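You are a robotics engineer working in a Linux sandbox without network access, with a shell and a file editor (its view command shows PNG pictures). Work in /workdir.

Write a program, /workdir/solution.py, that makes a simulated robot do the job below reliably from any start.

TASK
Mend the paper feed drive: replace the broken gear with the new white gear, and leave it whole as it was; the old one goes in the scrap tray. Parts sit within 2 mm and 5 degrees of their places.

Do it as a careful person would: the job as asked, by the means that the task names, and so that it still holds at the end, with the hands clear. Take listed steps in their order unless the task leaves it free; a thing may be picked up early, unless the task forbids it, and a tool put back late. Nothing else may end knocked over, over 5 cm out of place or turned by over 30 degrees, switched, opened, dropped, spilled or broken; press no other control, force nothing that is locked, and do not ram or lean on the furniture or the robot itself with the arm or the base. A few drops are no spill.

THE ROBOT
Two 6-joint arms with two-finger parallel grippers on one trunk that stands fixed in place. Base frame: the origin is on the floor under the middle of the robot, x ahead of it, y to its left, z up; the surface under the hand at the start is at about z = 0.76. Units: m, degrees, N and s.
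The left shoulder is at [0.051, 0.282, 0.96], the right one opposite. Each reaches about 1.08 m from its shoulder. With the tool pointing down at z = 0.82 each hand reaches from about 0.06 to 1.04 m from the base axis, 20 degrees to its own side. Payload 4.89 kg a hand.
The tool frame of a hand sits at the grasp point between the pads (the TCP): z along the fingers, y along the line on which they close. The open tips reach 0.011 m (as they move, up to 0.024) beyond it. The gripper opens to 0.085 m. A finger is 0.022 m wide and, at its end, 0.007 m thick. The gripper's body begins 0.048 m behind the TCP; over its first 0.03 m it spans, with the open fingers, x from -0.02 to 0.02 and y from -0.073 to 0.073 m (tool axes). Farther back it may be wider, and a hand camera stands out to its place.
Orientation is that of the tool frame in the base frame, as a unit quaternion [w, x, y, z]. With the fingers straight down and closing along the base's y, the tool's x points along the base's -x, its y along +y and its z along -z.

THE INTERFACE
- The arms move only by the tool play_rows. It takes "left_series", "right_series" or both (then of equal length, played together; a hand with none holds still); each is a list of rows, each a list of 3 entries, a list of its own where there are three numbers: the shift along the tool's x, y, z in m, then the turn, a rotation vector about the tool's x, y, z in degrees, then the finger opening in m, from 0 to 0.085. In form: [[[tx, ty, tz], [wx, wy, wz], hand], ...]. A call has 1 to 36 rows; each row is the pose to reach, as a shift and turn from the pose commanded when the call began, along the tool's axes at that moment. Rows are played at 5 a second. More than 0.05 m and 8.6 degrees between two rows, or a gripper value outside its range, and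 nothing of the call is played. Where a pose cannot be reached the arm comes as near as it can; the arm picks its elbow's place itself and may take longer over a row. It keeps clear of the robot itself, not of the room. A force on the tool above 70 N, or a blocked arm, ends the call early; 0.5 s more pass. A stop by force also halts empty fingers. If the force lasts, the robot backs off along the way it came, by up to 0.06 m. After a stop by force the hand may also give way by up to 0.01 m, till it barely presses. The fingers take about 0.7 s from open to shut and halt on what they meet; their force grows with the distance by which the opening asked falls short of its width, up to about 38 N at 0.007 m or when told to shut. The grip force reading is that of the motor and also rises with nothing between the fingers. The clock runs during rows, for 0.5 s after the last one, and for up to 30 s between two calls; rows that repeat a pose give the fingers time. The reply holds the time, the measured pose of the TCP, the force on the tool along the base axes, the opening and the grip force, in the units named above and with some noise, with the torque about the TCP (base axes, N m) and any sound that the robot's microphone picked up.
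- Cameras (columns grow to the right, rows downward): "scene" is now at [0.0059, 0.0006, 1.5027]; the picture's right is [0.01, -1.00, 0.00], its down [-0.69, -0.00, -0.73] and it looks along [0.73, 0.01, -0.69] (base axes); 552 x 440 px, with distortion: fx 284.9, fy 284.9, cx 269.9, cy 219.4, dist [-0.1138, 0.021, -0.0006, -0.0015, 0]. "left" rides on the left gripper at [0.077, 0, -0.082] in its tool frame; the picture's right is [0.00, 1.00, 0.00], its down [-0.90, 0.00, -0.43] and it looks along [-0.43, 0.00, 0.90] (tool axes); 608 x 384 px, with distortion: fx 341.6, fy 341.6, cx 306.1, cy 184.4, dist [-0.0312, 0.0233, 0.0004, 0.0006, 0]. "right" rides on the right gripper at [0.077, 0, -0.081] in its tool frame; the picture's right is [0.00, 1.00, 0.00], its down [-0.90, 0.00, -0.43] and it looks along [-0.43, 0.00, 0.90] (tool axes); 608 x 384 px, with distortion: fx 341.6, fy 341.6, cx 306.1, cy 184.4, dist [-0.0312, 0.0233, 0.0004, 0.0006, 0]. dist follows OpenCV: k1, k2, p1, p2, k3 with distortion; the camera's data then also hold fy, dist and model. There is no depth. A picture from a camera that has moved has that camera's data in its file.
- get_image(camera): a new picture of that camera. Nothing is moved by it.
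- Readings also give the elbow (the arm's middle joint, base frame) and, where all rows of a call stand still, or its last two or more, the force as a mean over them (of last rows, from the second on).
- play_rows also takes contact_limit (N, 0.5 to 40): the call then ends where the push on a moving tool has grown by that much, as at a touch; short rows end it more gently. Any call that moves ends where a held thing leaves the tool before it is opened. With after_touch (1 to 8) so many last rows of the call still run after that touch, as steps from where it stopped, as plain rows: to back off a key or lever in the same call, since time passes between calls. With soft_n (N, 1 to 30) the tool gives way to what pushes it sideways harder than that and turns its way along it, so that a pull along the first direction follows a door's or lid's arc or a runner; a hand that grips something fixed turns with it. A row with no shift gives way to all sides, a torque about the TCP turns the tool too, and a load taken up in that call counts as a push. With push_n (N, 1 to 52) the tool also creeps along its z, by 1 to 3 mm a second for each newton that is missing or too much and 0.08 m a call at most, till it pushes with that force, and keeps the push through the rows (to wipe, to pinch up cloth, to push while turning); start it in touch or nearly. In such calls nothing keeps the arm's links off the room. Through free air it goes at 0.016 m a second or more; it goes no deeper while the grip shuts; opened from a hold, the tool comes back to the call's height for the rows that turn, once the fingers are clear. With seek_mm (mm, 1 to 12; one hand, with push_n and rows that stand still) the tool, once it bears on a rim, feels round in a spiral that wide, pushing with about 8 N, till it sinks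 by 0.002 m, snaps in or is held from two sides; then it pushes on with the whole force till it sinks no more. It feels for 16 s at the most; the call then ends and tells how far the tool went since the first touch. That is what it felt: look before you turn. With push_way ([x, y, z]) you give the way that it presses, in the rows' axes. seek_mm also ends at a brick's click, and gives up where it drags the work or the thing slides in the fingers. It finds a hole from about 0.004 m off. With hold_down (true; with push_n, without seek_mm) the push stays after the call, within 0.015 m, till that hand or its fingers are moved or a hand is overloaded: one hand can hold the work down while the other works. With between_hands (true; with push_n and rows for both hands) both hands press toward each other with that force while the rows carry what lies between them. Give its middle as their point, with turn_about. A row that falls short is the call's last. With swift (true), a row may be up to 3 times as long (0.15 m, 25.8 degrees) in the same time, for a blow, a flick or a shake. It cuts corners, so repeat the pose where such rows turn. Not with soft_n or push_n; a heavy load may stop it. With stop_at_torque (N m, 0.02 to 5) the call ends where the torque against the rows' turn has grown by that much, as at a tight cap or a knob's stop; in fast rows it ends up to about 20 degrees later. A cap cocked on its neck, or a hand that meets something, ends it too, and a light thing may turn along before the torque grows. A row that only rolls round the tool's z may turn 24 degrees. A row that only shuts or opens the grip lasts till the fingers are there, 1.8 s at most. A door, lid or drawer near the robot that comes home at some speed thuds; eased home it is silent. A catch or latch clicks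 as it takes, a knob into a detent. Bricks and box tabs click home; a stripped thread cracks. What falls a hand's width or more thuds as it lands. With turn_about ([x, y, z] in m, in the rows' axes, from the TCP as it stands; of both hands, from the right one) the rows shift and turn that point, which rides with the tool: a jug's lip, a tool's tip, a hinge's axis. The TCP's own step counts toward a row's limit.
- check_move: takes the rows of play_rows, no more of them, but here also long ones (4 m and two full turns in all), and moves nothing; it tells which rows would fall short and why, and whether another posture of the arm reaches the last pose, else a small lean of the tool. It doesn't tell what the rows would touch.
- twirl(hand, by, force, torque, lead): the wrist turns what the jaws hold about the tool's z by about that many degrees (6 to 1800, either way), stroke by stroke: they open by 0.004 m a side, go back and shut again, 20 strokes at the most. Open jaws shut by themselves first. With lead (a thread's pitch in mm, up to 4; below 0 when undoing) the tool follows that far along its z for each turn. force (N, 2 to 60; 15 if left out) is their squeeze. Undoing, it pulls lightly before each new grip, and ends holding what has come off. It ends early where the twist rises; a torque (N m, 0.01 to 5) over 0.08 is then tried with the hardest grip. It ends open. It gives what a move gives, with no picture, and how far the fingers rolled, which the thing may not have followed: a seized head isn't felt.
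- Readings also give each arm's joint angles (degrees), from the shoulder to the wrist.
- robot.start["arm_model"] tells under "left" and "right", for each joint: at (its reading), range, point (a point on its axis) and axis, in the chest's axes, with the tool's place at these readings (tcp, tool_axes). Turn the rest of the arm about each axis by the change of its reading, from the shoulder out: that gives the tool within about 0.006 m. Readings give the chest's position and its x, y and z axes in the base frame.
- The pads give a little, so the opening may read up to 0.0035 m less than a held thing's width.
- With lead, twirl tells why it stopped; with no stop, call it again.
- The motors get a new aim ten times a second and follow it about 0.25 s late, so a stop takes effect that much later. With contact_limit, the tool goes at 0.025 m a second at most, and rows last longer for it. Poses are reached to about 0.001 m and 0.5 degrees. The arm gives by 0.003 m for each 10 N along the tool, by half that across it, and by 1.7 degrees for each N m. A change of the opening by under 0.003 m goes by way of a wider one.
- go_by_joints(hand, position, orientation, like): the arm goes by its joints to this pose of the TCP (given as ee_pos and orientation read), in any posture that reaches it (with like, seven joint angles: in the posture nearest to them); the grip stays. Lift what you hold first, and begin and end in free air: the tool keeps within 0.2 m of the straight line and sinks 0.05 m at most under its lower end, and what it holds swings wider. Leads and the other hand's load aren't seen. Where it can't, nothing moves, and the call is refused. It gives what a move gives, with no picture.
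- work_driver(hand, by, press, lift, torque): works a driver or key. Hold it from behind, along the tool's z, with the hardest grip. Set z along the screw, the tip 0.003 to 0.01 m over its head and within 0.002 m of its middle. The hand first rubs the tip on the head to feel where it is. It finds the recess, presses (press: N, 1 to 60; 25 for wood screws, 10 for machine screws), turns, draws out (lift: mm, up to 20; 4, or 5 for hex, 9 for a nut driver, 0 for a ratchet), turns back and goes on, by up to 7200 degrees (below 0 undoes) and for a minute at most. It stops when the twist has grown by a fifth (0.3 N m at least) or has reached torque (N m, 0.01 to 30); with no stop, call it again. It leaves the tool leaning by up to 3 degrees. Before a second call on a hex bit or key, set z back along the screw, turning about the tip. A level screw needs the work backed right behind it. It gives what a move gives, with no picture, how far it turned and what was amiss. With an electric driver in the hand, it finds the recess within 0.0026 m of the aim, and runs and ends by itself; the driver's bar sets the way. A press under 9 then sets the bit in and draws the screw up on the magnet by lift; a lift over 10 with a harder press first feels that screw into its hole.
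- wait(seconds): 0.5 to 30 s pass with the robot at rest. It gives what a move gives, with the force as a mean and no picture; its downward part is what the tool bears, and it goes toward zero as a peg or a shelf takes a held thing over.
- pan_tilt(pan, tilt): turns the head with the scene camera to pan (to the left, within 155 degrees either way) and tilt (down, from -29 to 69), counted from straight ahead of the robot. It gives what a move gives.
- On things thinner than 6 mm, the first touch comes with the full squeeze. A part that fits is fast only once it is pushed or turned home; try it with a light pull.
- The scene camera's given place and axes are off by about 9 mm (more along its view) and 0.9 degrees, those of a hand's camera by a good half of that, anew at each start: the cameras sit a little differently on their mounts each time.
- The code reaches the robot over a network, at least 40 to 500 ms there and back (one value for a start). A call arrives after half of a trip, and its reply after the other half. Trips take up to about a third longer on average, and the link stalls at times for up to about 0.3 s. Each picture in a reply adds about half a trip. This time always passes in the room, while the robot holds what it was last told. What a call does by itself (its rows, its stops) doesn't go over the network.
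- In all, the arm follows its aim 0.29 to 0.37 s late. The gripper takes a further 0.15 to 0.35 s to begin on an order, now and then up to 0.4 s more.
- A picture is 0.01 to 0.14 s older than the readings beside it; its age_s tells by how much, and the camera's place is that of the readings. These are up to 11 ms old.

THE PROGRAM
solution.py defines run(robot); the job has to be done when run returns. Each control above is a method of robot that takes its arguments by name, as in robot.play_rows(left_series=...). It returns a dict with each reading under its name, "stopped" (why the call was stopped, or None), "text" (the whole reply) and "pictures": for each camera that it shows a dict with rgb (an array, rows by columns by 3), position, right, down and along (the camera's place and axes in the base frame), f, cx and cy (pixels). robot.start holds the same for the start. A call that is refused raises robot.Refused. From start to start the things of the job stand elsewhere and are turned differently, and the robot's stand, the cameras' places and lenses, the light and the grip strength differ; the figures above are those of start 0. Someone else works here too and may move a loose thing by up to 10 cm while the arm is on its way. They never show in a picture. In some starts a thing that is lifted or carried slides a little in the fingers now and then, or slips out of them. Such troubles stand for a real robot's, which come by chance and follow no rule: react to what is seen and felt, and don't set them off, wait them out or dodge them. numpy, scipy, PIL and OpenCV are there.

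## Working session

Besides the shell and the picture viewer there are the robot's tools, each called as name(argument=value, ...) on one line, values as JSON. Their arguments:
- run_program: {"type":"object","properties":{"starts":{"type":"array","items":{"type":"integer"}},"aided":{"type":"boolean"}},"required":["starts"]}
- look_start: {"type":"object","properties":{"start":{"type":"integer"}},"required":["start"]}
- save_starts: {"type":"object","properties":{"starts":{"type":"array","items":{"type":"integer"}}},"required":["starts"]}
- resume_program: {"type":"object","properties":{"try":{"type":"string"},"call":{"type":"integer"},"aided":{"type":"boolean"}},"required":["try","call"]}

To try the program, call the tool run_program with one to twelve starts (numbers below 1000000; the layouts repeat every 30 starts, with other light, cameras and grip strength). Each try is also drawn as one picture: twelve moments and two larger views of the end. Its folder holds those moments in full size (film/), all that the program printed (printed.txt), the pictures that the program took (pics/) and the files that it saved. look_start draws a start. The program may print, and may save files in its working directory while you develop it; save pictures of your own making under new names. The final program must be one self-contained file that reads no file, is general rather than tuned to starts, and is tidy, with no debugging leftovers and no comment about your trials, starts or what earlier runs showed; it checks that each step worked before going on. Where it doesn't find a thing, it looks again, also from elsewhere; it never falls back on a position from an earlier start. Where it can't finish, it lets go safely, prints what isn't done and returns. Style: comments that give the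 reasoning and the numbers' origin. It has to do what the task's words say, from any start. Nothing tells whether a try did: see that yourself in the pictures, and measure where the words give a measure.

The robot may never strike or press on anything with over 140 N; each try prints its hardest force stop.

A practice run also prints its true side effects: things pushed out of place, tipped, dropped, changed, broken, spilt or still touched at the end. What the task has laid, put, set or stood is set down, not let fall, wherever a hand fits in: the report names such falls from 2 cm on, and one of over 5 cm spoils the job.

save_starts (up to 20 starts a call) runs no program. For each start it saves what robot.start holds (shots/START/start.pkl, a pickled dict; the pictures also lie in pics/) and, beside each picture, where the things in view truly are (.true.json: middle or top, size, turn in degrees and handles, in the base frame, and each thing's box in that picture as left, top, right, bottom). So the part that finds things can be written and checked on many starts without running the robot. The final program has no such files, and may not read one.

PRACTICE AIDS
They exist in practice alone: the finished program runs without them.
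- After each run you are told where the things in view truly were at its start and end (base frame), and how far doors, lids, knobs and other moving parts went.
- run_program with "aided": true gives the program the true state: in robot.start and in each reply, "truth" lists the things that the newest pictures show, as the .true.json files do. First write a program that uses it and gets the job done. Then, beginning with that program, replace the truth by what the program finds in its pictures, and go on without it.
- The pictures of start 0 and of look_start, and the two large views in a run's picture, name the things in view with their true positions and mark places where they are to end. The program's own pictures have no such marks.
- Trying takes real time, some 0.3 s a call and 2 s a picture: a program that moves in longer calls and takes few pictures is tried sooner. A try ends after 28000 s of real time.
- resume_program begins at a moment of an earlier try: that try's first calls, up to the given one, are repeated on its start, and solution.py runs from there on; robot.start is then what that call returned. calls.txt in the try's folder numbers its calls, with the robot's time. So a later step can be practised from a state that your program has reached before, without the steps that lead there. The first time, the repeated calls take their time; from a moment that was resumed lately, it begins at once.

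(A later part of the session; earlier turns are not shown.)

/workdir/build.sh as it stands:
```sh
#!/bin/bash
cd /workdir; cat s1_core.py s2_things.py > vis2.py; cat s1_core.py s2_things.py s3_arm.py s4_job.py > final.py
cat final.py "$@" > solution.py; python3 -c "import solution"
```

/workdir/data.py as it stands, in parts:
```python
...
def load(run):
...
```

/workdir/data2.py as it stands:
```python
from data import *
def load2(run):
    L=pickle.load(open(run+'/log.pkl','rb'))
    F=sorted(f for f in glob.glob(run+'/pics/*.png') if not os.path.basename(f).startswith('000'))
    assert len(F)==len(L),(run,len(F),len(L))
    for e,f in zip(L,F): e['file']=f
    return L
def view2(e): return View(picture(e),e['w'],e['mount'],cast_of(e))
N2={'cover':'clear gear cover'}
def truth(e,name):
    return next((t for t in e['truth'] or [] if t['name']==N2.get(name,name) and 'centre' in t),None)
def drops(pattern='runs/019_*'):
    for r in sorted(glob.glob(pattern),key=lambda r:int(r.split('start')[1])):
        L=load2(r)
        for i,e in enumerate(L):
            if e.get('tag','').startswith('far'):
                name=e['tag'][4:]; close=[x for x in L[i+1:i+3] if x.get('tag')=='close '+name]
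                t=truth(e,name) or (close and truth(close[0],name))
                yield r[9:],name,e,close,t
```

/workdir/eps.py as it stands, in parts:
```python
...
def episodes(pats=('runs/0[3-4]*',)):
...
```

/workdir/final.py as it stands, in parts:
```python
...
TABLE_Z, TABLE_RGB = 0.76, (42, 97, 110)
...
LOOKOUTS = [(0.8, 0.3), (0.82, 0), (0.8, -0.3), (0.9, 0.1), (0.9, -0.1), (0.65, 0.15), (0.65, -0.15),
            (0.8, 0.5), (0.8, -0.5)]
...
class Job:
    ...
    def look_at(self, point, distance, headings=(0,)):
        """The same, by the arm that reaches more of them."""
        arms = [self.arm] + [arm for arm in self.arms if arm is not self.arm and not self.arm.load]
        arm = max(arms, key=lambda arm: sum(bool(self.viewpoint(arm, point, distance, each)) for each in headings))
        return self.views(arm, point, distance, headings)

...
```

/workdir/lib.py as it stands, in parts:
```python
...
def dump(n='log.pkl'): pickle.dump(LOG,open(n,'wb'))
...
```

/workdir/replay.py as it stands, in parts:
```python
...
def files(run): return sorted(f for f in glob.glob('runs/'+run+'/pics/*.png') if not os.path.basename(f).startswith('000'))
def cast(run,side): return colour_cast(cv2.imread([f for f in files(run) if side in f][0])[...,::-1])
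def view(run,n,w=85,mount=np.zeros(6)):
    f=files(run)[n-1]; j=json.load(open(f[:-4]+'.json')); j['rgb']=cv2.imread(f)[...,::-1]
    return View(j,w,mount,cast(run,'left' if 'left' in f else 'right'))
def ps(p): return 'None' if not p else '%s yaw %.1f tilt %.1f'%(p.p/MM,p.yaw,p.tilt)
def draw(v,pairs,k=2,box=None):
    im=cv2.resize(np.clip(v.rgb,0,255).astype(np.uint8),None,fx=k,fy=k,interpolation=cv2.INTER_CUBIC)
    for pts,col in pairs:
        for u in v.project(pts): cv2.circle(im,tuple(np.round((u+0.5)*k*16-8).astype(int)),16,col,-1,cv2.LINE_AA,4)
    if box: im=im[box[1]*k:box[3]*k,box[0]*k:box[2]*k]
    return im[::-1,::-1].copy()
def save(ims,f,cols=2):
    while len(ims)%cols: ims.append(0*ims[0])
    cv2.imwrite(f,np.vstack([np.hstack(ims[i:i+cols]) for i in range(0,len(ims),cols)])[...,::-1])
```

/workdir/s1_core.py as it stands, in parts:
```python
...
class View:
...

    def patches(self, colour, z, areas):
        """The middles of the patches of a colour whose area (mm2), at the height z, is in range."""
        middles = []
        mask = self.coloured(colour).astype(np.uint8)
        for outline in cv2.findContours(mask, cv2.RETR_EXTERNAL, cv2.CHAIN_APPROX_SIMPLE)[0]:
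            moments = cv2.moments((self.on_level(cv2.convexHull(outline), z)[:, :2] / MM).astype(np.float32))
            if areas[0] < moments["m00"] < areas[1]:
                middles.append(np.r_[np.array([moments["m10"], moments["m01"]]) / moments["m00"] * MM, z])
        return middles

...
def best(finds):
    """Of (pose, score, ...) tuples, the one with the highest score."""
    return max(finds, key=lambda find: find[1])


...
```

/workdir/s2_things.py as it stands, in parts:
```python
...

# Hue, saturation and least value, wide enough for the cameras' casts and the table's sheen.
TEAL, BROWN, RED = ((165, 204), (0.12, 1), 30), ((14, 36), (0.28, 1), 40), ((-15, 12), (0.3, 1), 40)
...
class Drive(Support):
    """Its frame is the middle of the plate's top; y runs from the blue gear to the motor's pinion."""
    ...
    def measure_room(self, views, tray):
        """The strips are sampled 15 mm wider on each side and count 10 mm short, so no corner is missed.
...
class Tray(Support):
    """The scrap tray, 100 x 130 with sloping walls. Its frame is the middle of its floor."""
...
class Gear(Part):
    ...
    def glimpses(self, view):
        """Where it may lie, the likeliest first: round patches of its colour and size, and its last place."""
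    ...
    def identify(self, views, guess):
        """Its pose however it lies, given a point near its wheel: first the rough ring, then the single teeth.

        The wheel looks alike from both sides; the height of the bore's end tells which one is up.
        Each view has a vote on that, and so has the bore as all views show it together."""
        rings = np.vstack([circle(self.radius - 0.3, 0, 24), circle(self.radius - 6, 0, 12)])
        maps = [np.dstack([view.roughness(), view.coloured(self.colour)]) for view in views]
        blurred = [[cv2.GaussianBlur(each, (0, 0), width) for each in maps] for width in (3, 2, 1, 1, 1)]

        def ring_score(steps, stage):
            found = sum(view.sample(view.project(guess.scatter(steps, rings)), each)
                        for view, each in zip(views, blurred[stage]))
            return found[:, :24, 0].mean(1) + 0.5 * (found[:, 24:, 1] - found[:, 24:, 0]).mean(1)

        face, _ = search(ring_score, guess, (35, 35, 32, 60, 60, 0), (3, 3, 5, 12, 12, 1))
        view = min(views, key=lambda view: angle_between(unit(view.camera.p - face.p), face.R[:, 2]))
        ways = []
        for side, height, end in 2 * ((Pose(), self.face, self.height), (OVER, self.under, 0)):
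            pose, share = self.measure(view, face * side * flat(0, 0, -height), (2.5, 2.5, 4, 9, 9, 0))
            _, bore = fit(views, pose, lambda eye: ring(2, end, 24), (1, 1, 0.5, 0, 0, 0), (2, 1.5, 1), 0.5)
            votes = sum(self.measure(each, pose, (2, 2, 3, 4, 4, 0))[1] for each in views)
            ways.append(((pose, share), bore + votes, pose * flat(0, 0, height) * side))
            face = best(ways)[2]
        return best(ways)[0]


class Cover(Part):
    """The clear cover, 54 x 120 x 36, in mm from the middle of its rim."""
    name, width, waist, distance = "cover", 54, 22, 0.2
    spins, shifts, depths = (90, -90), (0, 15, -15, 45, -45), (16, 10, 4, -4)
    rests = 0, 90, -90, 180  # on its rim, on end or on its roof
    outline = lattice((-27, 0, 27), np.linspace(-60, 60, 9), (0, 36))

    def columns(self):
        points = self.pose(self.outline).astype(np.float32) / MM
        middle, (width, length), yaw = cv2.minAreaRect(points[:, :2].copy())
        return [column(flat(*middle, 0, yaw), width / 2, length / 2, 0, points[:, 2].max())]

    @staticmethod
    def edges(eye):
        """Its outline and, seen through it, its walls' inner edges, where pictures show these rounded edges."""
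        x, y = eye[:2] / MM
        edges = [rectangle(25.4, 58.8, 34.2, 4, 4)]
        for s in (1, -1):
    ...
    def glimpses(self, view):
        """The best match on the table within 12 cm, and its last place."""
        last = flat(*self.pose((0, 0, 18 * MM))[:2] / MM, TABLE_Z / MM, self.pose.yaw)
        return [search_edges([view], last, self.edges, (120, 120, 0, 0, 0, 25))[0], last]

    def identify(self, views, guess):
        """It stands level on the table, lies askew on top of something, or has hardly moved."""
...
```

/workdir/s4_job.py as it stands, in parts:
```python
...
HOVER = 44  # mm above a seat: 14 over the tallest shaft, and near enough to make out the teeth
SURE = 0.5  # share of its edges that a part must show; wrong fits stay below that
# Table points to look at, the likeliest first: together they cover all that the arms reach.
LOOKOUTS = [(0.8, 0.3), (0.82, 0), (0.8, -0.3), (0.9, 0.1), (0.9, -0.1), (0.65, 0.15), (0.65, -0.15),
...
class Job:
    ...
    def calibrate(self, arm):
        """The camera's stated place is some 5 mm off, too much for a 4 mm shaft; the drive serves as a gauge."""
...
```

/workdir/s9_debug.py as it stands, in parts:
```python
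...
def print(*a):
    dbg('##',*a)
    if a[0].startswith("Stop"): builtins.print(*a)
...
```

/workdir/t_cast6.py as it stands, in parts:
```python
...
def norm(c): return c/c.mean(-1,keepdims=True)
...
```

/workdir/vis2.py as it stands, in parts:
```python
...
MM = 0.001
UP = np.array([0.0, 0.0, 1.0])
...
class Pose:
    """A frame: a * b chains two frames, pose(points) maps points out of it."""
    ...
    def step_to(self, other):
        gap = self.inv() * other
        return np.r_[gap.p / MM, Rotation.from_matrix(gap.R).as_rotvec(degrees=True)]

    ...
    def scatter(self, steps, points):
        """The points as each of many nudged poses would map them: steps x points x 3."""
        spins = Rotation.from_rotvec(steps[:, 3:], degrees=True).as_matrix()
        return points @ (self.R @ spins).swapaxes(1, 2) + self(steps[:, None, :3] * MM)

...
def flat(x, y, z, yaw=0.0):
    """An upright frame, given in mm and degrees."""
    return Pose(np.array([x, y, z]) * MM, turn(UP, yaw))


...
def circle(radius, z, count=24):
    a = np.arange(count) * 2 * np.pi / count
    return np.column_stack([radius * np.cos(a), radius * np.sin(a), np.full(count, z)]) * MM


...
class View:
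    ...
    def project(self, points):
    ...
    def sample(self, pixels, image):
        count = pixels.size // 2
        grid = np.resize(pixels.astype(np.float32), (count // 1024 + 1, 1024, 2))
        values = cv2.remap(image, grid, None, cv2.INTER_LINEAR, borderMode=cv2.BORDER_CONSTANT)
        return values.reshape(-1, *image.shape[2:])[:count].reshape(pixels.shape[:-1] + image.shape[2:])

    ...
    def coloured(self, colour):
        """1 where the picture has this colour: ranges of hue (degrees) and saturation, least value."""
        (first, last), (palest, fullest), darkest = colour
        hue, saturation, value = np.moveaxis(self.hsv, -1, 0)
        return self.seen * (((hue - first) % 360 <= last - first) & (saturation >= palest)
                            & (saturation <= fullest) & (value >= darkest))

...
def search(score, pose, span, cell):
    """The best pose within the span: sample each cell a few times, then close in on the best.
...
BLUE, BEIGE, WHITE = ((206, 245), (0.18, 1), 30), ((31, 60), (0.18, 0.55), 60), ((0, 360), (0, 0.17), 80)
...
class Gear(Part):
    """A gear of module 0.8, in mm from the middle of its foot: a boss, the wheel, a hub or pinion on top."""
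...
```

```bash
cd /workdir && cat > t_sil.py <<'F'
from eps import *
import time,sys,replay
def solids(g,less=0):
    return [np.vstack([circle(r-less,a,n),circle(r-less,b,n)]) for r,a,b,n in ((g.radius+1,g.under,g.face,16),(4.5,0,g.under,8),(g.hub,g.face,g.height,8))]
def overlap(g,view,pose):
    drawn=np.zeros_like(view.seen)
    for s in solids(g):
        cv2.fillConvexPoly(drawn,cv2.convexHull(np.round(view.project(pose(s))*16).astype(np.int32)),1,shift=4)
    near=cv2.dilate(drawn,np.ones((21,21)))*view.coloured(g.colour); drawn*=view.seen
    return np.minimum(near,drawn).sum()/(np.maximum(near,drawn).sum()+1)
def silhouette(g,views,guess):
    pts=np.vstack([circle(g.radius+0.5,g.under,12),circle(g.radius+0.5,g.face,12),circle(4.3,0,6),circle(g.hub,g.height,6)])-UP*g.waist*MM
    masks=[v.coloured(g.colour)+1-v.seen for v in views]
    blurred=[[cv2.GaussianBlur(m,(0,0),w) for m in masks] for w in (5,3,2,1.5,1.5)]
    def inside(steps,stage):
        P=guess.scatter(steps,pts)
        return -sum(((1-v.sample(v.project(P),m))**2).mean(1) for v,m in zip(views,blurred[stage]))
    pose,_=search(inside,guess,(35,35,32,180,180,0),(3,3,5,12,12,1))
    pose=pose*flat(0,0,-g.waist)
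    return pose,np.mean([overlap(g,v,pose) for v in views])
G={'blue gear':Gear("blue gear", BLUE, 56, 13.2, 18, 27),'broken gear':Gear("broken gear", BEIGE, 50, 6.8, 11.7, 22),'white gear':Gear("white gear", WHITE, 50, 6.8, 11.7, 22)}
for k,g in G.items(): g.hub=6 if k[1]=='l' else 6.5
if __name__=='__main__':
    E=list(episodes()); k=int(sys.argv[1])
    for r,n,es,guess,t,s in E[k::2]:
        g=G[n]; V=[view2(e) for e in es]; t0=time.time()
        pose,o=silhouette(g,V,Pose(guess))
        err=(pose((0,0,g.height/2*MM))-t['centre'])/MM
        print(r,n[:5],es[0]['n'],len(es),'real' if np.hypot(*(guess-t['centre'])[:2])<0.04 else 'FAKE','old %.2f'%s,'IoU %.2f'%o,'tilt %.0f/%d'%(pose.tilt,t['tilt']),err.round(),'%.1fs'%(time.time()-t0),flush=True)
F
export OMP_NUM_THREADS=1 OPENBLAS_NUM_THREADS=1; (python3 t_sil.py 0 > o0.txt & python3 t_sil.py 1 > o1.txt; wait); cat o0.txt o1.txt | sort -k2,2 -k5,5 -k9,9n | sed 's/_start/./' | tr -s ' '
```

```text
032.137 blue 41 1 FAKE old 0.00 IoU 0.00 tilt 175/133 [194.0 -37.0 -0.0] 0.1s
044.189 blue 15 1 FAKE old 0.00 IoU 0.00 tilt 140/54 [175.0 -78.0 27.0] 0.1s
044.189 blue 20 1 FAKE old 0.00 IoU 0.00 tilt 80/54 [176.0 -94.0 8.0] 0.1s
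044.189 blue 28 1 FAKE old 0.00 IoU 0.00 tilt 175/54 [ 105.0 -178.0 -5.0] 0.1s
044.189 blue 35 1 FAKE old 0.00 IoU 0.00 tilt 163/54 [183.0 -56.0 44.0] 0.1s
032.137 blue 42 3 FAKE old 0.00 IoU 0.39 tilt 128/133 [ 9.0 6.0 -4.0] 0.2s
044.189 blue 34 1 FAKE old 0.00 IoU 0.52 tilt 64/54 [ 131.0 -192.0 -19.0] 0.1s
032.141 blue 33 3 real old 0.79 IoU 0.42 tilt 104/180 [ 4.0 -2.0 -13.0] 0.2s
032.138 blue 17 3 real old 0.87 IoU 0.43 tilt 95/180 [ 4.0 -0.0 -13.0] 0.2s
043.177 blue 38 3 real old 0.92 IoU 0.45 tilt 92/0 [ 3.0 -0.0 -9.0] 0.2s
040.43 blue 25 3 real old 0.89 IoU 0.48 tilt 96/37 [ 1.0 0.0 -4.0] 0.2s
032.136 blue 18 3 real old 0.88 IoU 0.49 tilt 83/146 [ 4.0 1.0 -13.0] 0.2s
032.142 blue 18 3 real old 0.94 IoU 0.49 tilt 103/180 [ 4.0 4.0 -13.0] 0.2s
043.176 blue 37 3 real old 0.87 IoU 0.49 tilt 95/180 [ 1.0 -3.0 -11.0] 0.2s
043.175 blue 25 3 real old 0.99 IoU 0.50 tilt 94/0 [ 2.0 -2.0 -8.0] 0.2s
043.184 blue 43 3 real old 0.94 IoU 0.50 tilt 88/180 [ 1.0 -2.0 -11.0] 0.2s
043.184 blue 50 3 real old 0.87 IoU 0.50 tilt 100/37 [ 3.0 2.0 -10.0] 0.2s
043.186 blue 16 3 real old 0.95 IoU 0.50 tilt 85/0 [ 4.0 0.0 -10.0] 0.2s
032.137 blue 53 3 real old 0.94 IoU 0.51 tilt 92/37 [ 2.0 -1.0 -7.0] 0.2s
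032.142 blue 34 3 real old 0.92 IoU 0.51 tilt 112/37 [ 2.0 -0.0 -2.0] 0.2s
032.139 blue 27 3 real old 0.93 IoU 0.52 tilt 90/0 [ 7.0 -4.0 -13.0] 0.2s
043.176 blue 16 3 real old 0.85 IoU 0.52 tilt 71/27 [-0.0 0.0 -7.0] 0.2s
032.136 blue 25 3 real old 0.90 IoU 0.53 tilt 92/37 [ 4.0 4.0 -9.0] 0.2s
038.143 blue 15 3 real old 0.88 IoU 0.53 tilt 88/0 [ 2.0 -2.0 -9.0] 0.2s
043.176 blue 44 3 real old 0.96 IoU 0.53 tilt 106/37 [ 1.0 -4.0 -7.0] 0.2s
032.138 blue 24 3 real old 0.97 IoU 0.58 tilt 66/37 [ 2.0 -0.0 -4.0] 0.2s
043.176 blue 51 3 real old 0.83 IoU 0.58 tilt 92/0 [ 1.0 -2.0 -7.0] 0.2s
032.137 blue 46 3 real old 0.90 IoU 0.63 tilt 67/133 [-3.0 1.0 -6.0] 0.2s
043.184 blue 15 3 real old 0.94 IoU 0.68 tilt 52/37 [ 2.0 -1.0 -6.0] 0.2s
044.189 blue 43 3 real old 0.00 IoU 0.69 tilt 64/54 [ 2.0 -0.0 -3.0] 0.2s
044.189 blue 21 3 real old 0.00 IoU 0.70 tilt 66/54 [ 2.0 0.0 -4.0] 0.2s
044.189 blue 16 3 real old 0.00 IoU 0.75 tilt 61/54 [ 1.0 -0.0 -3.0] 0.2s
044.189 blue 31 3 real old 0.00 IoU 0.76 tilt 62/54 [ 1.0 -0.0 -2.0] 0.2s
044.189 blue 38 3 real old 0.00 IoU 0.76 tilt 60/54 [ 1.0 -0.0 -3.0] 0.2s
044.189 blue 25 3 real old 0.00 IoU 0.77 tilt 62/54 [ 0.0 0.0 -2.0] 0.2s
032.141 blue 41 3 real old 0.79 IoU 0.78 tilt 50/37 [ 0.0 0.0 -2.0] 0.2s
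032.137 blue 38 3 real old 0.00 IoU 0.85 tilt 129/133 [-0.0 1.0 -2.0] 0.2s
032.136 broke 31 3 real old 0.91 IoU 0.43 tilt 113/0 [ 1.0 0.0 -8.0] 0.2s
032.141 broke 60 3 real old 0.90 IoU 0.44 tilt 107/0 [ 1.0 0.0 -10.0] 0.2s
030.114 broke 29 3 real old 0.00 IoU 0.47 tilt 81/0 [ 6.0 -1.0 -19.0] 0.2s
030.114 broke 25 3 real old 0.00 IoU 0.48 tilt 73/0 [ 7.0 1.0 -23.0] 0.2s
030.114 broke 37 3 real old 0.00 IoU 0.48 tilt 75/0 [ 6.0 1.0 -20.0] 0.2s
030.114 broke 20 3 real old 0.00 IoU 0.49 tilt 74/0 [ 6.0 0.0 -20.0] 0.2s
030.114 broke 41 3 real old 0.00 IoU 0.49 tilt 88/0 [ 4.0 -0.0 -17.0] 0.2s
030.114 broke 45 3 real old 0.00 IoU 0.49 tilt 90/0 [ 4.0 -1.0 -16.0] 0.2s
030.114 broke 33 3 real old 0.00 IoU 0.50 tilt 84/0 [ 4.0 -1.0 -15.0] 0.2s
032.141 broke 21 3 real old 0.90 IoU 0.50 tilt 95/0 [ 1.0 -0.0 -10.0] 0.2s
040.96 broke 20 3 real old 0.85 IoU 0.59 tilt 112/0 [ 4.0 2.0 -16.0] 0.2s
032.133 broke 20 3 real old 0.92 IoU 0.60 tilt 111/143 [ 3.0 -1.0 -4.0] 0.2s
043.177 white 22 3 real old 0.92 IoU 0.39 tilt 55/180 [ 34.0 -10.0 29.0] 0.2s
032.137 white 23 3 real old 0.99 IoU 0.40 tilt 78/0 [ 8.0 -0.0 -10.0] 0.2s
043.185 white 23 3 real old 0.92 IoU 0.40 tilt 70/143 [ 30.0 -38.0 40.0] 0.2s
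032.137 white 28 3 real old 0.98 IoU 0.41 tilt 98/0 [ 3.0 -3.0 -5.0] 0.2s
032.140 white 24 3 real old 0.96 IoU 0.42 tilt 90/2 [ 0.0 -5.0 -10.0] 0.2s
038.147 white 25 3 real old 1.00 IoU 0.45 tilt 117/0 [ 1.0 1.0 -8.0] 0.2s
043.177 white 29 3 real old 0.97 IoU 0.45 tilt 94/0 [ 3.0 2.0 -13.0] 0.2s
043.185 white 33 3 real old 0.99 IoU 0.45 tilt 101/0 [ 2.0 1.0 -12.0] 0.2s
032.134 white 32 3 real old 0.96 IoU 0.46 tilt 91/0 [ 3.0 -1.0 -13.0] 0.2s
032.135 white 24 3 real old 0.92 IoU 0.48 tilt 118/0 [-1.0 -0.0 -5.0] 0.2s
039.152 white 29 3 real old 0.71 IoU 0.48 tilt 97/0 [ 4.0 2.0 -12.0] 0.2s
039.152 white 48 3 real old 0.93 IoU 0.48 tilt 83/0 [ 4.0 -1.0 -11.0] 0.3s
043.176 white 28 3 real old 0.98 IoU 0.48 tilt 72/0 [ 3.0 1.0 -10.0] 0.2s
043.184 white 27 3 real old 0.96 IoU 0.48 tilt 85/143 [ 3.0 -1.0 -9.0] 0.2s
039.152 white 43 3 real old 0.92 IoU 0.49 tilt 121/0 [ 0.0 -0.0 -4.0] 0.2s
032.134 white 22 3 real old 0.98 IoU 0.50 tilt 108/180 [ 3.0 2.0 -10.0] 0.2s
032.135 white 29 3 real old 0.93 IoU 0.50 tilt 83/0 [ 1.0 1.0 -11.0] 0.2s
038.143 white 25 3 real old 0.98 IoU 0.53 tilt 86/0 [ 4.0 2.0 -17.0] 0.2s
038.144 white 26 3 real old 0.98 IoU 0.53 tilt 91/0 [ 6.0 -1.0 -16.0] 0.2s
038.146 white 25 3 real old 0.98 IoU 0.53 tilt 98/0 [ 4.0 3.0 -15.0] 0.2s
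039.152 white 22 3 real old 0.91 IoU 0.53 tilt 101/143 [ 1.0 0.0 -2.0] 0.2s
039.152 white 36 3 real old 0.89 IoU 0.57 tilt 65/143 [ 4.0 -2.0 -3.0] 0.2s
043.184 white 34 3 real old 0.98 IoU 0.63 tilt 135/0 [-1.0 1.0 -5.0] 0.2s[ WARN:0@9.609] global loadsave.cpp:275 findDecoder imread_('runs/045_start189/pics/000_left.png'): can't open/read file: check file path/integrity
Traceback (most recent call last):
  File "/workdir/t_sil.py", line 26, in <module>
    g=G[n]; V=[view2(e) for e in es]; t0=time.time()
               ~~~~~^^^
  File "/workdir/data2.py", line 8, in view2
    def view2(e): return View(picture(e),e['w'],e['mount'],cast_of(e))
                                                           ~~~~~~~^^^
  File "/workdir/data.py", line 24, in cast_of
    def cast_of(e): return _cast(os.path.dirname(e['file'])+'/000_%s.png'%e['side'])
                           ~~~~~^^^^^^^^^^^^^^^^^^^^^^^^^^^^^^^^^^^^^^^^^^^^^^^^^^^^
  File "/workdir/data.py", line 23, in _cast
    def _cast(f): return colour_cast(cv2.imread(f)[...,::-1])
                                     ~~~~~~~~~~~~~^^^^^^^^^^
TypeError: 'NoneType' object is not subscriptable
[ WARN:0@10.095] global loadsave.cpp:275 findDecoder imread_('runs/045_start189/pics/000_left.png'): can't open/read file: check file path/integrity
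Traceback (most recent call last):
  File "/workdir/t_sil.py", line 26, in <module>
    g=G[n]; V=[view2(e) for e in es]; t0=time.time()
               ~~~~~^^^
  File "/workdir/data2.py", line 8, in view2
    def view2(e): return View(picture(e),e['w'],e['mount'],cast_of(e))
                                                           ~~~~~~~^^^
  File "/workdir/data.py", line 24, in cast_of
    def cast_of(e): return _cast(os.path.dirname(e['file'])+'/000_%s.png'%e['side'])
                           ~~~~~^^^^^^^^^^^^^^^^^^^^^^^^^^^^^^^^^^^^^^^^^^^^^^^^^^^^
  File "/workdir/data.py", line 23, in _cast
    def _cast(f): return colour_cast(cv2.imread(f)[...,::-1])
                                     ~~~~~~~~~~~~~^^^^^^^^^^
TypeError: 'NoneType' object is not subscriptable
```

```bash
cd /workdir && sed -i 's/^def cast_of(e): return /def cast_of(e): return e["cast"] if e.get("cast") is not None else /' data.py && cat > t_sil.py <<'F'
from eps import *
import time,sys,replay
def silhouette(g,views,guess):
    ways=circle(1000,0,16)[:,:2].T
    pts=np.vstack([circle(g.radius+0.6,g.under,24),circle(g.radius+0.6,g.face,24),circle(4.3,0,8),circle(g.hub,g.height,8)])-UP*g.waist*MM
    reaches=[]
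    for v in views:
        cs=cv2.findContours(v.coloured(g.colour).astype(np.uint8),cv2.RETR_EXTERNAL,cv2.CHAIN_APPROX_SIMPLE)[0]
        cs=[c[:,0] for c in cs if len(c)>20] or [np.zeros((1,2))]
        c=min(cs,key=lambda c:np.linalg.norm(c.mean(0)-v.project(guess.p)))
        reaches.append((c@ways).max(0))
    def errs(steps):
        P=guess.scatter(steps,pts)
        return np.hstack([(v.project(P)@ways).max(1)-r for v,r in zip(views,reaches)])
    def score(steps,stage):
        return np.mean(1/(1+(errs(steps)/max(2,12>>stage))**2),axis=1)
    pose,s=search(score,guess,(35,35,32,130,130,0),(4,4,6,18,18,1))
    e=errs(guess.step_to(pose)[None])
    return pose*flat(0,0,-g.waist),s,np.median(e)
G={'blue gear':Gear("blue gear", BLUE, 56, 13.2, 18, 27),'broken gear':Gear("broken gear", BEIGE, 50, 6.8, 11.7, 22),'white gear':Gear("white gear", WHITE, 50, 6.8, 11.7, 22)}
for k,g in G.items(): g.hub=6 if k[1]=='l' else 6.5
if __name__=='__main__':
    E=list(episodes()); k=int(sys.argv[1])
    for r,n,es,guess,t,s in E[k::2]:
        g=G[n]; V=[view2(e) for e in es]; t0=time.process_time()
        pose,o,m=silhouette(g,V,Pose(guess))
        err=(pose((0,0,g.height/2*MM))-t['centre'])/MM
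        print(r,n[:2],es[0]['n'],len(es),'real' if np.hypot(*(guess-t['centre'])[:2])<0.04 else 'FAKE','%.1f'%s,'s %.2f'%o,'%.0f/%d'%(pose.tilt,t['tilt']),*err.round().astype(int),'m%.1f'%m,flush=True)
    print('%.1fs'%(time.process_time()-t0))
F
export OMP_NUM_THREADS=1 OPENBLAS_NUM_THREADS=1; (python3 t_sil.py 0 > o0.txt & python3 t_sil.py 1 > o1.txt; wait); cat o0.txt o1.txt | sort -k2,2 -k5,5 -k8,8n | sed 's/_start/./' | tr -s ' ' | paste - - | column -t -s$'\t' 2>/dev/null || cat o0.txt o1.txt | sort -k2,2 -k5,5 -k8,8n | sed 's/_start/./' | paste - -
```

```text
1.2s	1.2s
046.202 bl 88 5 FAKE 0.0 s 0.09 121/37 -61 -26 55 m21.7	046.202 bl 59 5 FAKE 0.0 s 0.10 63/37 -65 -19 59 m18.1
046.202 bl 70 5 FAKE 0.0 s 0.10 95/37 -68 -19 62 m15.0	046.202 bl 22 5 FAKE 0.0 s 0.11 81/37 -69 -20 62 m12.7
046.202 bl 46 5 FAKE 0.0 s 0.11 91/37 -69 -19 63 m12.9	046.202 bl 82 5 FAKE 0.0 s 0.11 113/37 -60 -21 51 m17.2
046.202 bl 34 5 FAKE 0.0 s 0.12 122/37 -62 -25 56 m15.6	046.207 bl 56 5 FAKE 0.0 s 0.12 138/37 -68 -27 56 m14.7
046.207 bl 67 5 FAKE 0.0 s 0.12 32/37 -67 -27 56 m16.2	046.207 bl 73 5 FAKE 0.0 s 0.12 132/37 -63 -29 54 m11.0
032.137 bl 41 1 FAKE 0.0 s 0.13 113/133 252 -17 42 m0.0	044.189 bl 15 1 FAKE 0.0 s 0.13 130/54 163 -81 52 m-0.0
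044.189 bl 20 1 FAKE 0.0 s 0.13 144/54 182 -97 46 m0.0	044.189 bl 28 1 FAKE 0.0 s 0.13 66/54 153 -205 55 m-0.0
044.189 bl 35 1 FAKE 0.0 s 0.13 93/54 175 -58 9 m0.1	045.189 bl 5 1 FAKE 0.0 s 0.13 150/54 190 -83 -7 m0.0
046.202 bl 27 1 FAKE 0.0 s 0.13 72/37 150 -146 57 m0.0	046.202 bl 45 1 FAKE 0.0 s 0.13 38/37 143 -149 52 m0.0
046.202 bl 75 1 FAKE 0.0 s 0.13 163/37 143 -152 61 m0.0	032.137 bl 42 3 FAKE 0.0 s 0.23 97/133 5 1 -10 m-0.9
046.202 bl 58 1 FAKE 0.0 s 0.52 123/37 107 -162 -11 m0.8	044.189 bl 34 1 FAKE 0.0 s 0.67 147/54 129 -193 -15 m0.3
046.207 bl 28 5 real 0.8 s 0.73 6/180 0 1 -3 m-0.4	043.176 bl 16 3 real 0.8 s 0.74 26/27 -1 0 1 m-0.6
043.176 bl 51 3 real 0.8 s 0.76 177/0 -2 0 6 m-0.6	032.141 bl 33 3 real 0.8 s 0.77 171/180 -1 0 2 m-0.5
044.189 bl 25 3 real 0.0 s 0.78 52/54 0 0 -2 m-0.6	038.143 bl 15 3 real 0.9 s 0.79 176/0 -1 -1 3 m-0.3
043.184 bl 15 3 real 0.9 s 0.79 34/37 0 -1 -1 m-0.7	046.203 bl 15 5 real 1.0 s 0.79 179/180 -1 0 0 m-0.8
046.206 bl 20 5 real 0.8 s 0.79 178/0 -1 0 5 m-0.9	046.203 bl 57 5 real 0.9 s 0.80 176/179 -1 -1 0 m-0.6
032.137 bl 38 3 real 0.0 s 0.81 139/133 -1 1 0 m-0.6	032.137 bl 46 3 real 0.9 s 0.81 42/133 -4 1 -4 m-0.6
043.176 bl 37 3 real 0.9 s 0.81 176/180 -1 0 2 m-0.4	045.189 bl 6 5 real 0.9 s 0.81 56/54 0 0 0 m-0.3
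046.200 bl 17 5 real 0.9 s 0.81 3/180 0 -1 -4 m-0.8	046.203 bl 24 5 real 0.9 s 0.81 145/37 2 1 2 m-0.4
032.136 bl 18 3 real 0.9 s 0.82 34/146 2 1 -2 m-0.5	032.138 bl 17 3 real 0.9 s 0.82 177/180 0 1 2 m-0.4
040.43 bl 25 3 real 0.9 s 0.82 147/37 -2 -2 3 m-0.2	044.189 bl 38 3 real 0.0 s 0.82 56/54 -1 0 1 m-0.2
046.205 bl 16 5 real 0.8 s 0.82 180/0 0 -1 5 m-0.6	043.175 bl 25 3 real 1.0 s 0.83 179/0 0 1 5 m-0.4
044.189 bl 16 3 real 0.0 s 0.83 56/54 0 0 0 m-0.5	044.189 bl 21 3 real 0.0 s 0.83 55/54 0 0 0 m-0.3
046.202 bl 29 5 real 0.0 s 0.83 32/37 1 0 -2 m-0.6	032.137 bl 53 3 real 0.9 s 0.84 35/37 0 1 -1 m-0.6
032.141 bl 41 3 real 0.8 s 0.84 145/37 2 1 3 m-0.5	043.176 bl 44 3 real 1.0 s 0.84 34/37 -1 -1 0 m-0.6
044.189 bl 31 3 real 0.0 s 0.84 54/54 0 0 0 m-0.1	046.207 bl 20 5 real 0.8 s 0.84 177/0 -1 0 5 m-0.4
046.207 bl 51 5 real 0.0 s 0.84 35/37 0 0 -2 m-0.5	043.177 bl 38 3 real 0.9 s 0.85 178/0 0 0 5 m-0.3
043.184 bl 43 3 real 0.9 s 0.85 178/180 -1 0 1 m-0.3	044.189 bl 43 3 real 0.0 s 0.85 54/54 0 0 1 m-0.1
046.202 bl 77 5 real 0.0 s 0.85 33/37 1 0 -2 m-0.4	046.202 bl 94 5 real 0.0 s 0.85 34/37 1 0 -2 m-0.4
032.139 bl 27 3 real 0.9 s 0.86 180/0 1 -1 5 m-0.2	046.201 bl 17 5 real 1.0 s 0.86 179/180 0 0 1 m-0.5
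046.202 bl 17 5 real 0.0 s 0.86 32/37 1 0 -2 m-0.3	046.204 bl 17 5 real 0.9 s 0.86 180/0 0 0 4 m0.1
046.204 bl 60 5 real 0.9 s 0.86 177/0 1 0 5 m0.3	046.207 bl 62 5 real 0.0 s 0.86 35/37 0 0 -1 m-0.5
032.142 bl 18 3 real 0.9 s 0.87 176/180 0 0 0 m-0.2	043.184 bl 50 3 real 0.9 s 0.87 34/37 0 0 -2 m-0.5
046.201 bl 38 5 real 1.0 s 0.87 179/180 0 0 0 m-0.5	046.201 bl 46 5 real 1.0 s 0.87 180/180 0 0 1 m-0.5
046.202 bl 40 5 real 0.0 s 0.87 34/37 1 0 -1 m-0.4	046.202 bl 65 5 real 0.0 s 0.87 34/37 1 0 -2 m-0.4
046.203 bl 69 5 real 0.9 s 0.87 36/37 -1 0 -1 m-0.5	046.207 bl 37 5 real 0.8 s 0.87 145/37 -1 -3 2 m-0.3
046.207 bl 80 5 real 0.8 s 0.87 35/37 0 0 -1 m-0.3	046.207 bl 87 5 real 0.8 s 0.87 35/37 0 0 -1 m-0.2
046.201 bl 55 5 real 0.9 s 0.88 144/38 -1 2 2 m-0.3	046.202 bl 53 5 real 0.0 s 0.88 34/37 1 0 -2 m-0.3
032.136 bl 25 3 real 0.9 s 0.89 36/37 1 0 0 m-0.3	043.186 bl 16 3 real 0.9 s 0.89 180/0 0 -1 4 m-0.1
032.142 bl 34 3 real 0.9 s 0.92 34/37 1 0 -1 m-0.4	046.200 bl 35 5 real 1.0 s 0.92 36/38 0 -1 -1 m-0.2
032.138 bl 24 3 real 1.0 s 0.93 36/37 0 0 0 m-0.3	030.114 br 45 3 real 0.0 s 0.15 104/0 -6 29 -8 m14.2
030.114 br 33 3 real 0.0 s 0.16 77/0 -6 32 -12 m14.8	030.114 br 41 3 real 0.0 s 0.16 79/0 -7 29 -8 m17.5
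030.114 br 37 3 real 0.0 s 0.25 93/0 -5 38 -19 m12.5	030.114 br 20 3 real 0.0 s 0.26 94/0 -7 40 -20 m12.1
030.114 br 25 3 real 0.0 s 0.26 73/0 1 37 -18 m12.7	030.114 br 29 3 real 0.0 s 0.26 98/0 -6 39 -20 m12.5
046.201 br 25 5 real 0.9 s 0.62 167/0 1 -1 -7 m1.0	046.203 br 35 5 real 0.9 s 0.65 166/0 1 -1 -7 m0.9
046.206 br 28 5 real 0.9 s 0.65 164/0 1 1 -5 m0.8	046.205 br 41 5 real 0.8 s 0.68 172/3 0 -1 -5 m0.8
032.141 br 21 3 real 0.9 s 0.69 165/0 2 -1 -8 m0.6	046.205 br 34 5 real 0.9 s 0.69 14/3 -2 -1 -2 m0.7
046.205 br 62 5 real 0.8 s 0.69 170/3 0 -1 -5 m0.7	046.205 br 48 5 real 0.9 s 0.70 12/3 0 -2 -1 m0.7
046.205 br 27 5 real 0.9 s 0.71 15/3 1 -1 -1 m0.4	046.205 br 55 5 real 0.9 s 0.71 11/3 1 -1 -1 m0.7
032.133 br 20 3 real 0.9 s 0.72 134/143 1 -1 0 m0.8	032.141 br 60 3 real 0.9 s 0.74 14/0 3 0 -3 m0.6
040.96 br 20 3 real 0.8 s 0.79 176/0 1 1 -4 m-0.1	032.136 br 31 3 real 0.9 s 0.89 10/0 2 0 -1 m0.5
046.204 wh 31 5 FAKE 0.0 s 0.10 155/143 79 76 33 m-81.5	046.206 wh 39 5 real 0.8 s 0.13 34/43 41 38 -19 m-80.9
032.137 wh 28 3 real 1.0 s 0.17 50/0 27 16 60 m-0.9	032.140 wh 24 3 real 1.0 s 0.19 148/2 35 31 -11 m-72.6
032.137 wh 23 3 real 1.0 s 0.25 162/0 -1 0 0 m-14.6	046.199 wh 23 5 real 1.0 s 0.43 35/33 0 -1 -1 m-3.9
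039.152 wh 22 3 real 0.9 s 0.45 35/143 0 2 3 m-1.7	043.177 wh 22 3 real 0.9 s 0.46 18/180 1 1 -2 m-3.6
043.176 wh 28 3 real 1.0 s 0.56 175/0 0 0 -3 m-0.2	046.204 wh 36 5 real 1.0 s 0.57 143/143 1 -1 1 m-0.5
043.185 wh 23 3 real 0.9 s 0.62 41/143 -3 0 4 m-0.4	043.184 wh 27 3 real 1.0 s 0.66 147/143 -1 0 0 m-0.6
032.134 wh 22 3 real 1.0 s 0.76 177/180 0 -1 0 m0.0	039.152 wh 29 3 real 0.7 s 0.77 2/0 1 0 1 m-0.5
039.152 wh 36 3 real 0.9 s 0.77 33/143 1 -2 4 m-0.4	039.152 wh 43 3 real 0.9 s 0.81 179/0 1 0 -3 m-0.4
043.185 wh 33 3 real 1.0 s 0.81 179/0 0 0 -4 m-0.4	039.152 wh 48 3 real 0.9 s 0.83 3/0 0 0 1 m-0.3
046.203 wh 46 5 real 1.0 s 0.86 23/18 0 -1 -1 m0.5	046.204 wh 48 5 real 1.0 s 0.87 178/0 1 0 -4 m-0.0
038.147 wh 25 3 real 1.0 s 0.88 173/0 0 0 -4 m0.4	032.135 wh 24 3 real 0.9 s 0.89 178/0 0 -1 -3 m-0.3
032.135 wh 29 3 real 0.9 s 0.89 178/0 -1 -1 -3 m-0.1	043.184 wh 34 3 real 1.0 s 0.89 2/0 0 0 -1 m-0.3
038.144 wh 26 3 real 1.0 s 0.90 6/0 1 0 0 m0.2	032.134 wh 32 3 real 1.0 s 0.91 180/0 0 0 -5 m0.0
038.143 wh 25 3 real 1.0 s 0.91 173/0 0 0 -5 m0.3	038.146 wh 25 3 real 1.0 s 0.92 7/0 0 1 0 m0.3
043.177 wh 29 3 real 1.0 s 0.92 2/0 0 0 0 m-0.3	
```

```bash
cd /workdir && cat edit.py && cp s2_things.py old/s2_047.py && cp s4_job.py old/s4_047.py && cat > p22.py <<'F'
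from edit import *
s=open('s2_things.py').read()
s=s.replace('''            face = best(ways)[2]
        return best(ways)[0]
''','''            face = best(ways)[2]
        return best(ways)[0] if best(ways)[0][1] > SURE else self.silhouette(views, guess)

    def silhouette(self, views, guess):
        """Where no teeth show, as when it stands on its rim: the pose that spans its patch of colour in each view.

        Patch and model are compared by how far they reach in 16 directions. It takes three views to be sure."""
        ways, reaches = circle(1 / MM, 0, 16)[:, :2].T, []
        for view in views:
            outlines = [outline for outline in view.outlines(self.colour) if len(outline) > 20] or [np.zeros((1, 2))]
            nearest = min(outlines, key=lambda outline: np.linalg.norm(outline.mean(0) - view.project(guess.p)))
            reaches.append((nearest @ ways).max(0))

        def agreement(steps, stage):
            points = guess.scatter(steps, self.outline - UP * self.waist * MM)
            errors = np.array([(view.project(points) @ ways).max(1) - reach for view, reach in zip(views, reaches)])
            return (1 / (1 + (errors / max(2, 12 >> stage)) ** 2)).mean(2).sum(0) / max(len(views), 3)

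        wheel, score = search(agreement, guess, (35, 35, 32, 130, 130, 0), (4, 4, 6, 18, 18, 1))
        return wheel * flat(0, 0, -self.waist), score
''')
s=s.replace('''# Hue, saturation and least value, wide enough''','''SURE = 0.5  # share of its edges that a part must show; wrong fits stay below that
# Hue, saturation and least value, wide enough''')
open('s2_things.py','w').write(s)
s=open('s4_job.py').read()
s=s.replace('''SURE = 0.5  # share of its edges that a part must show; wrong fits stay below that
''','')
open('s4_job.py','w').write(s)
s=open('s1_core.py').read()
s=s.replace('''    def patches(self, colour, z, areas):
        """The middles of the patches of a colour whose area (mm2), at the height z, is in range."""
        middles = []
        mask = self.coloured(colour).astype(np.uint8)
        for outline in cv2.findContours(mask, cv2.RETR_EXTERNAL, cv2.CHAIN_APPROX_SIMPLE)[0]:
''','''    def outlines(self, colour):
        """The outline of each patch of a colour, as pixels."""
        mask = self.coloured(colour).astype(np.uint8)
        return [each[:, 0] for each in cv2.findContours(mask, cv2.RETR_EXTERNAL, cv2.CHAIN_APPROX_SIMPLE)[0]]

    def patches(self, colour, z, areas):
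        """The middles of the patches of a colour whose area (mm2), at the height z, is in range."""
        middles = []
        for outline in self.outlines(colour):
''')
open('s1_core.py','w').write(s)
F
python3 p22.py && ./build.sh s9_debug.py && cat > t_1014.py <<'F'
from replay import *
import pickle
run='048_start1014'
d=Drive(); mounts={}
for side,ns in (('left',(3,4,5,6)),('right',(8,9,10,11))):
    d.pose=flat(790,-30,802,0); m,p,s=d.calibrate([view(run,n) for n in ns]); mounts[side]=m; print(side,m,ps(p),s)
g=Gear("blue gear", BLUE, 56, 13.2, 18, 27); g.pose=flat(700,80,760)
F_=files(run); V=lambda n:view(run,n,85,mounts['left' if 'left' in F_[n-1] else 'right'])
gs=g.glimpses(V(25)); print([ps(x) for x in gs])
ims=[]
for ns in ((26,27,28,29,30),(26,27,28),(28,29,30)):
  for k in range(2):
    vs=[V(n) for n in ns]; pose,s=g.identify(vs,gs[0]); print(ns,ps(pose),pose.R[:,2],'%.2f'%s,pose((0,0,0.0135))/MM)
  if not ims:
    for v in vs:
        u=v.project(pose.p).astype(int); ims.append(draw(v,[(pose(g.outline),(255,255,0))],3,(u[0]-60,u[1]-60,u[0]+60,u[1]+60)))
save(ims,'pics/z1.png',5)
tray=Tray(); tray.pose=flat(676,-235,764,-14); d.pose=p; d.measure_room([V(1),V(2),V(7)],tray)
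pickle.dump((mounts,{s:cast(run,s) for s in mounts},d.room,p),open('st1014.pkl','wb'))
F
python3 t_1014.py
```

```text
def sub(f,*pairs):
    s=open(f).read()
    for a,b in pairs:
        assert s.count(a)==1,(f,a,s.count(a))
        s=s.replace(a,b)
    open(f,'w').write(s)
def between_marks(f,a,b,new):
    s=open(f).read(); i=s.index(a); j=s.index(b,i) if b else len(s)
    open(f,'w').write(s[:i]+new+s[j:])
left [  0.2   1.3 -12.3  -0.5   0.3   0.1] [790.8 -29.5 802.0] yaw -0.2 tilt 0.0 0.7902097902097902
right [-1.2 -2.6 -5.4  0.0  0.0  0.1] [790.4 -30.5 802.0] yaw -0.0 tilt 0.0 0.844988344988345
['[708.8  28.3 795.0] yaw 0.0 tilt 0.0', '[700.8  80.3 795.0] yaw 0.0 tilt 0.0', '[940.8 100.3 795.0] yaw 0.0 tilt 0.0']
(26, 27, 28, 29, 30) [722.9  42.3 781.4] yaw -46.5 tilt 90.0 [-0.7 -0.7  0.0] 0.90 [713.1  33.0 781.4]
(26, 27, 28, 29, 30) [723.0  42.1 781.1] yaw -46.7 tilt 89.7 [-0.7 -0.7  0.0] 0.90 [713.1  32.9 781.2]
(26, 27, 28) [723.0  42.1 781.7] yaw -44.7 tilt 87.3 [-0.7 -0.7  0.0] 0.89 [713.0  33.1 782.3]
(26, 27, 28) [722.7  42.4 782.2] yaw -47.8 tilt 91.2 [-0.7 -0.7 -0.0] 0.89 [712.9  33.1 782.0]
(28, 29, 30) [723.0  41.9 782.4] yaw -49.3 tilt 91.8 [-0.7 -0.7 -0.0] 0.89 [713.1  32.8 782.0]
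(28, 29, 30) [722.9  42.0 781.7] yaw -47.2 tilt 89.7 [-0.7 -0.7  0.0] 0.89 [712.9  32.8 781.8]
```

View /workdir/pics/z1.png

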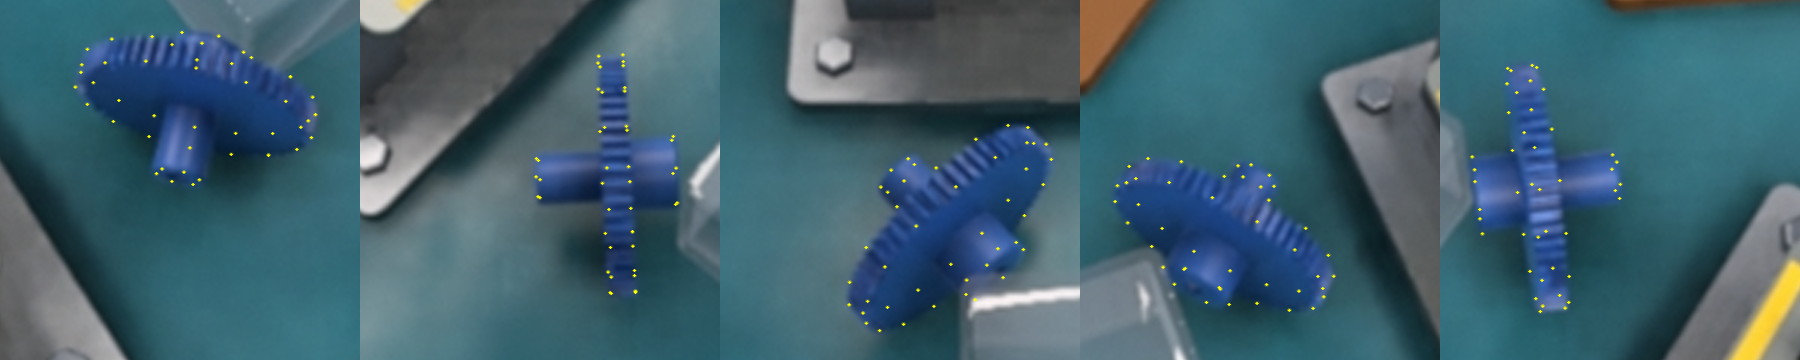

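```bash
cd /workdir && cat > mk1014.py <<'F'
import pickle
from final import *
mounts,casts,room,p=pickle.load(open('st1014.pkl','rb'))
P={'drive':p,'peg board':flat(704,180,766,39),'scrap tray':flat(676,-235,764,-14),'cover':flat(670,-30,760,0),'blue gear':flat(705,60,760),'broken gear':flat(675,-235,764),'white gear':p*Drive.MIDDLE}
poses={k:(v.p.tolist(),v.R.tolist()) for k,v in P.items()}
open('s9_state.py','w').write(f'''
POSES={poses}
MOUNTS={ {k:v.tolist() for k,v in mounts.items()} }
CASTS={ {k:v.tolist() for k,v in casts.items()} }
def steps(self):
    def state():
        for t in self.parts+self.supports: t.pose=Pose(*POSES[t.name])
        for a in self.arms: a.mount=np.array(MOUNTS[a.side]); a.cast=np.array(CASTS[a.side],np.float32)
        self.arm=self.arms[1]; self.part=self.blue; self.part.lost=True; self.drive.room=np.array({room.tolist()})
        self.overviews=[v for p in LOOKOUTS[:3] for v in self.look_at(np.array([*p,TABLE_Z]),0.5)]
    return [("state",state)]+_steps(self)[5:]
_steps=Job.steps; Job.steps=steps
''')
F
python3 mk1014.py && ./build.sh s9_debug.py s9_state.py
```

```text
(no output)
```

resume_program(try="048_start1014", call=87, aided=true)

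```text
start 1014: the program ran to its end; ended at 350 s after 77 calls; force stops 0; side effects: none; picture: runs/050_start1014/film.png
truly, at the start (base frame, m): black gear middle [0.79, -0.007, 0.81], turned -90.0 degrees; white gear middle [0.698, 0.126, 0.777], turned -51.0 degrees; blue gear middle [0.79, -0.062, 0.816], turned -90.0 degrees; clear gear cover middle [0.79, -0.03, 0.82], turned -90.0 degrees; broken gear middle [0.79, -0.034, 0.814], turned -90.0 degrees; scrap tray top [0.676, -0.235, 0.764], turned -104.0 degrees; gear peg board middle [0.704, 0.18, 0.768], turned -51.0 degrees; scrap tray middle [0.676, -0.235, 0.772], turned -104.0 degrees; leaflet middle [0.949, 0.084, 0.893], turned -86.0 degrees; printer module middle [0.908, -0.369, 0.779], turned 88.0 degrees; small module board middle [0.927, -0.369, 0.786], turned 88.0 degrees; printer module middle [0.909, -0.449, 0.779], turned 88.0 degrees; small module board middle [0.928, -0.45, 0.786], turned 88.0 degrees
truly, at the end (base frame, m): black gear middle [0.79, -0.007, 0.81], turned -90.0 degrees; white gear middle [0.79, -0.034, 0.814], turned -57.0 degrees; blue gear middle [0.79, -0.062, 0.816], turned -125.0 degrees; clear gear cover middle [0.79, -0.03, 0.82], turned -90.0 degrees; broken gear middle [0.675, -0.235, 0.775], turned -89.0 degrees; scrap tray top [0.676, -0.235, 0.764], turned -104.0 degrees; scrap tray middle [0.676, -0.235, 0.772], turned -104.0 degrees
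```

```bash
cd /workdir && ls runs | tail -3 && grep -E "pic|##|PLAN" runs/050_start1014/debug.txt | cut -c1-200
```

```text
049_start1028
049_start1029
050_start1014
## Done: state.
  pic 4 glimpses blue gear [[706.0, 29.0, 795.0], [950.0, 93.0, 795.0], [706.0, 61.0, 795.0]] [0.712, 0.033, 0.782] 0.1s
  pic 9 identify blue gear [722.8  42.3 781.6] yaw -46.8 tilt 90.5 share 0.89 step [ 17.8 -17.7  21.6  62.5 -65.4   0.0] err [ 1.1 -0.0 -0.5] true tilt 90 yaw 43.0 5.5s
PLAN blue gear none 0.3s
PLAN blue gear right h44 Stand lean25 roll-1 rho-65 [ 7.3  7.3 20.4] w44/57 1.7s
  pic 10 standing blue gear [722.6  43.8 781.3] yaw -44.7 tilt 89.5 share 0.49 step [-1.1  0.7 -0.9  0.1  1.4  0.0] err [ 1.0  1.3 -0.6] true tilt 90 yaw 43.0 0.2s
## Going on from a fresh look: the blue gear has moved.
  pic 11 glimpses blue gear [[708.0, 30.0, 795.0], [948.0, 94.0, 795.0], [932.0, -82.0, 795.0]] [0.712, 0.033, 0.782] 0.1s
  pic 16 identify blue gear [723.0  42.2 780.9] yaw -47.9 tilt 90.2 share 0.89 step [-0.4 -0.6 -0.0 -1.2 -0.8  1.4] err [ 1.0  0.1 -1.1] true tilt 90 yaw 43.0 5.3s
PLAN blue gear none 0.2s
PLAN blue gear right h42 Stand lean25 roll-3 rho-65 [ 7.3  7.3 20.4] w44/57 1.8s
  pic 17 standing blue gear [723.5  43.1 781.0] yaw -45.9 tilt 89.0 share 0.56 step [-0.2  0.3 -1.0 -0.4  1.4 -0.0] err [ 1.6  0.9 -0.8] true tilt 90 yaw 43.0 0.2s
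  pic 18 held blue gear [ 777.0 -360.5  806.7] yaw 45.0 tilt 1.1 share 0.91 step [ 0.7 -0.1  2.3  0.2 -1.1  0.0] err [-0.1 -0.7  0.2] true tilt 1 yaw 9.0 0.5s
  pic 19 placed blue gear [ 774.9 -360.4  760.7] yaw 45.0 tilt 0.1 share 0.97 step [-0.2 -0.4  1.2  0.1 -0.1 -0.0] err [-0.1 -1.4  1.2] true tilt 0 yaw 9.0 0.2s
PLAN blue gear right h135 Goal lean0 roll0 rho0 [-0.0 -0.0 23.2] w44/57 0.3s
  pic 20 standing blue gear [ 775.0 -359.9  760.0] yaw 45.0 tilt 0.0 share 0.91 step [0.5 0.3 0.0 0.0 0.0 0.0] err [-0.0 -0.9  0.5] true tilt 0 yaw 9.0 0.2s
  pic 21 held blue gear [791.5 -61.1 849.4] yaw 0.1 tilt 3.1 share 0.89 step [ 1.0  0.4  2.2 -0.5 -3.0 -0.0] err [-0.2 -0.0  0.8] true tilt 3 yaw -35.0 0.5s
  pic 22 placed blue gear [790.3 -62.3 802.8] yaw 0.1 tilt 0.2 share 0.86 step [-0.2  0.6 -1.4 -0.2  0.2 -0.0] err [ 0.2 -0.3  0.3] true tilt 0 yaw -35.0 0.2s
## Done: refit the blue gear.
PLAN cover right h90 Goal lean0 roll0 rho0 [-0.0 -0.0 25.5] w54/67 0.1s
  pic 23 standing cover [671.0 -30.3 760.0] yaw 0.0 tilt 0.0 share 0.80 step [ 1.0 -0.3  0.0  0.0  0.0  0.0] err [ 1.0 -0.3  0.0] true tilt 0 yaw 0.0 0.3s
  pic 24 held cover [791.1 -31.8 844.4] yaw 0.1 tilt 0.8 share 0.82 step [ 0.3 -0.1 -1.9 -0.5 -0.4  0.1] err [-0.1 -0.7  0.4] true tilt 0 yaw 0.0 0.3s
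## Done: refit the cover.
## Done: check the scrap tray.
```

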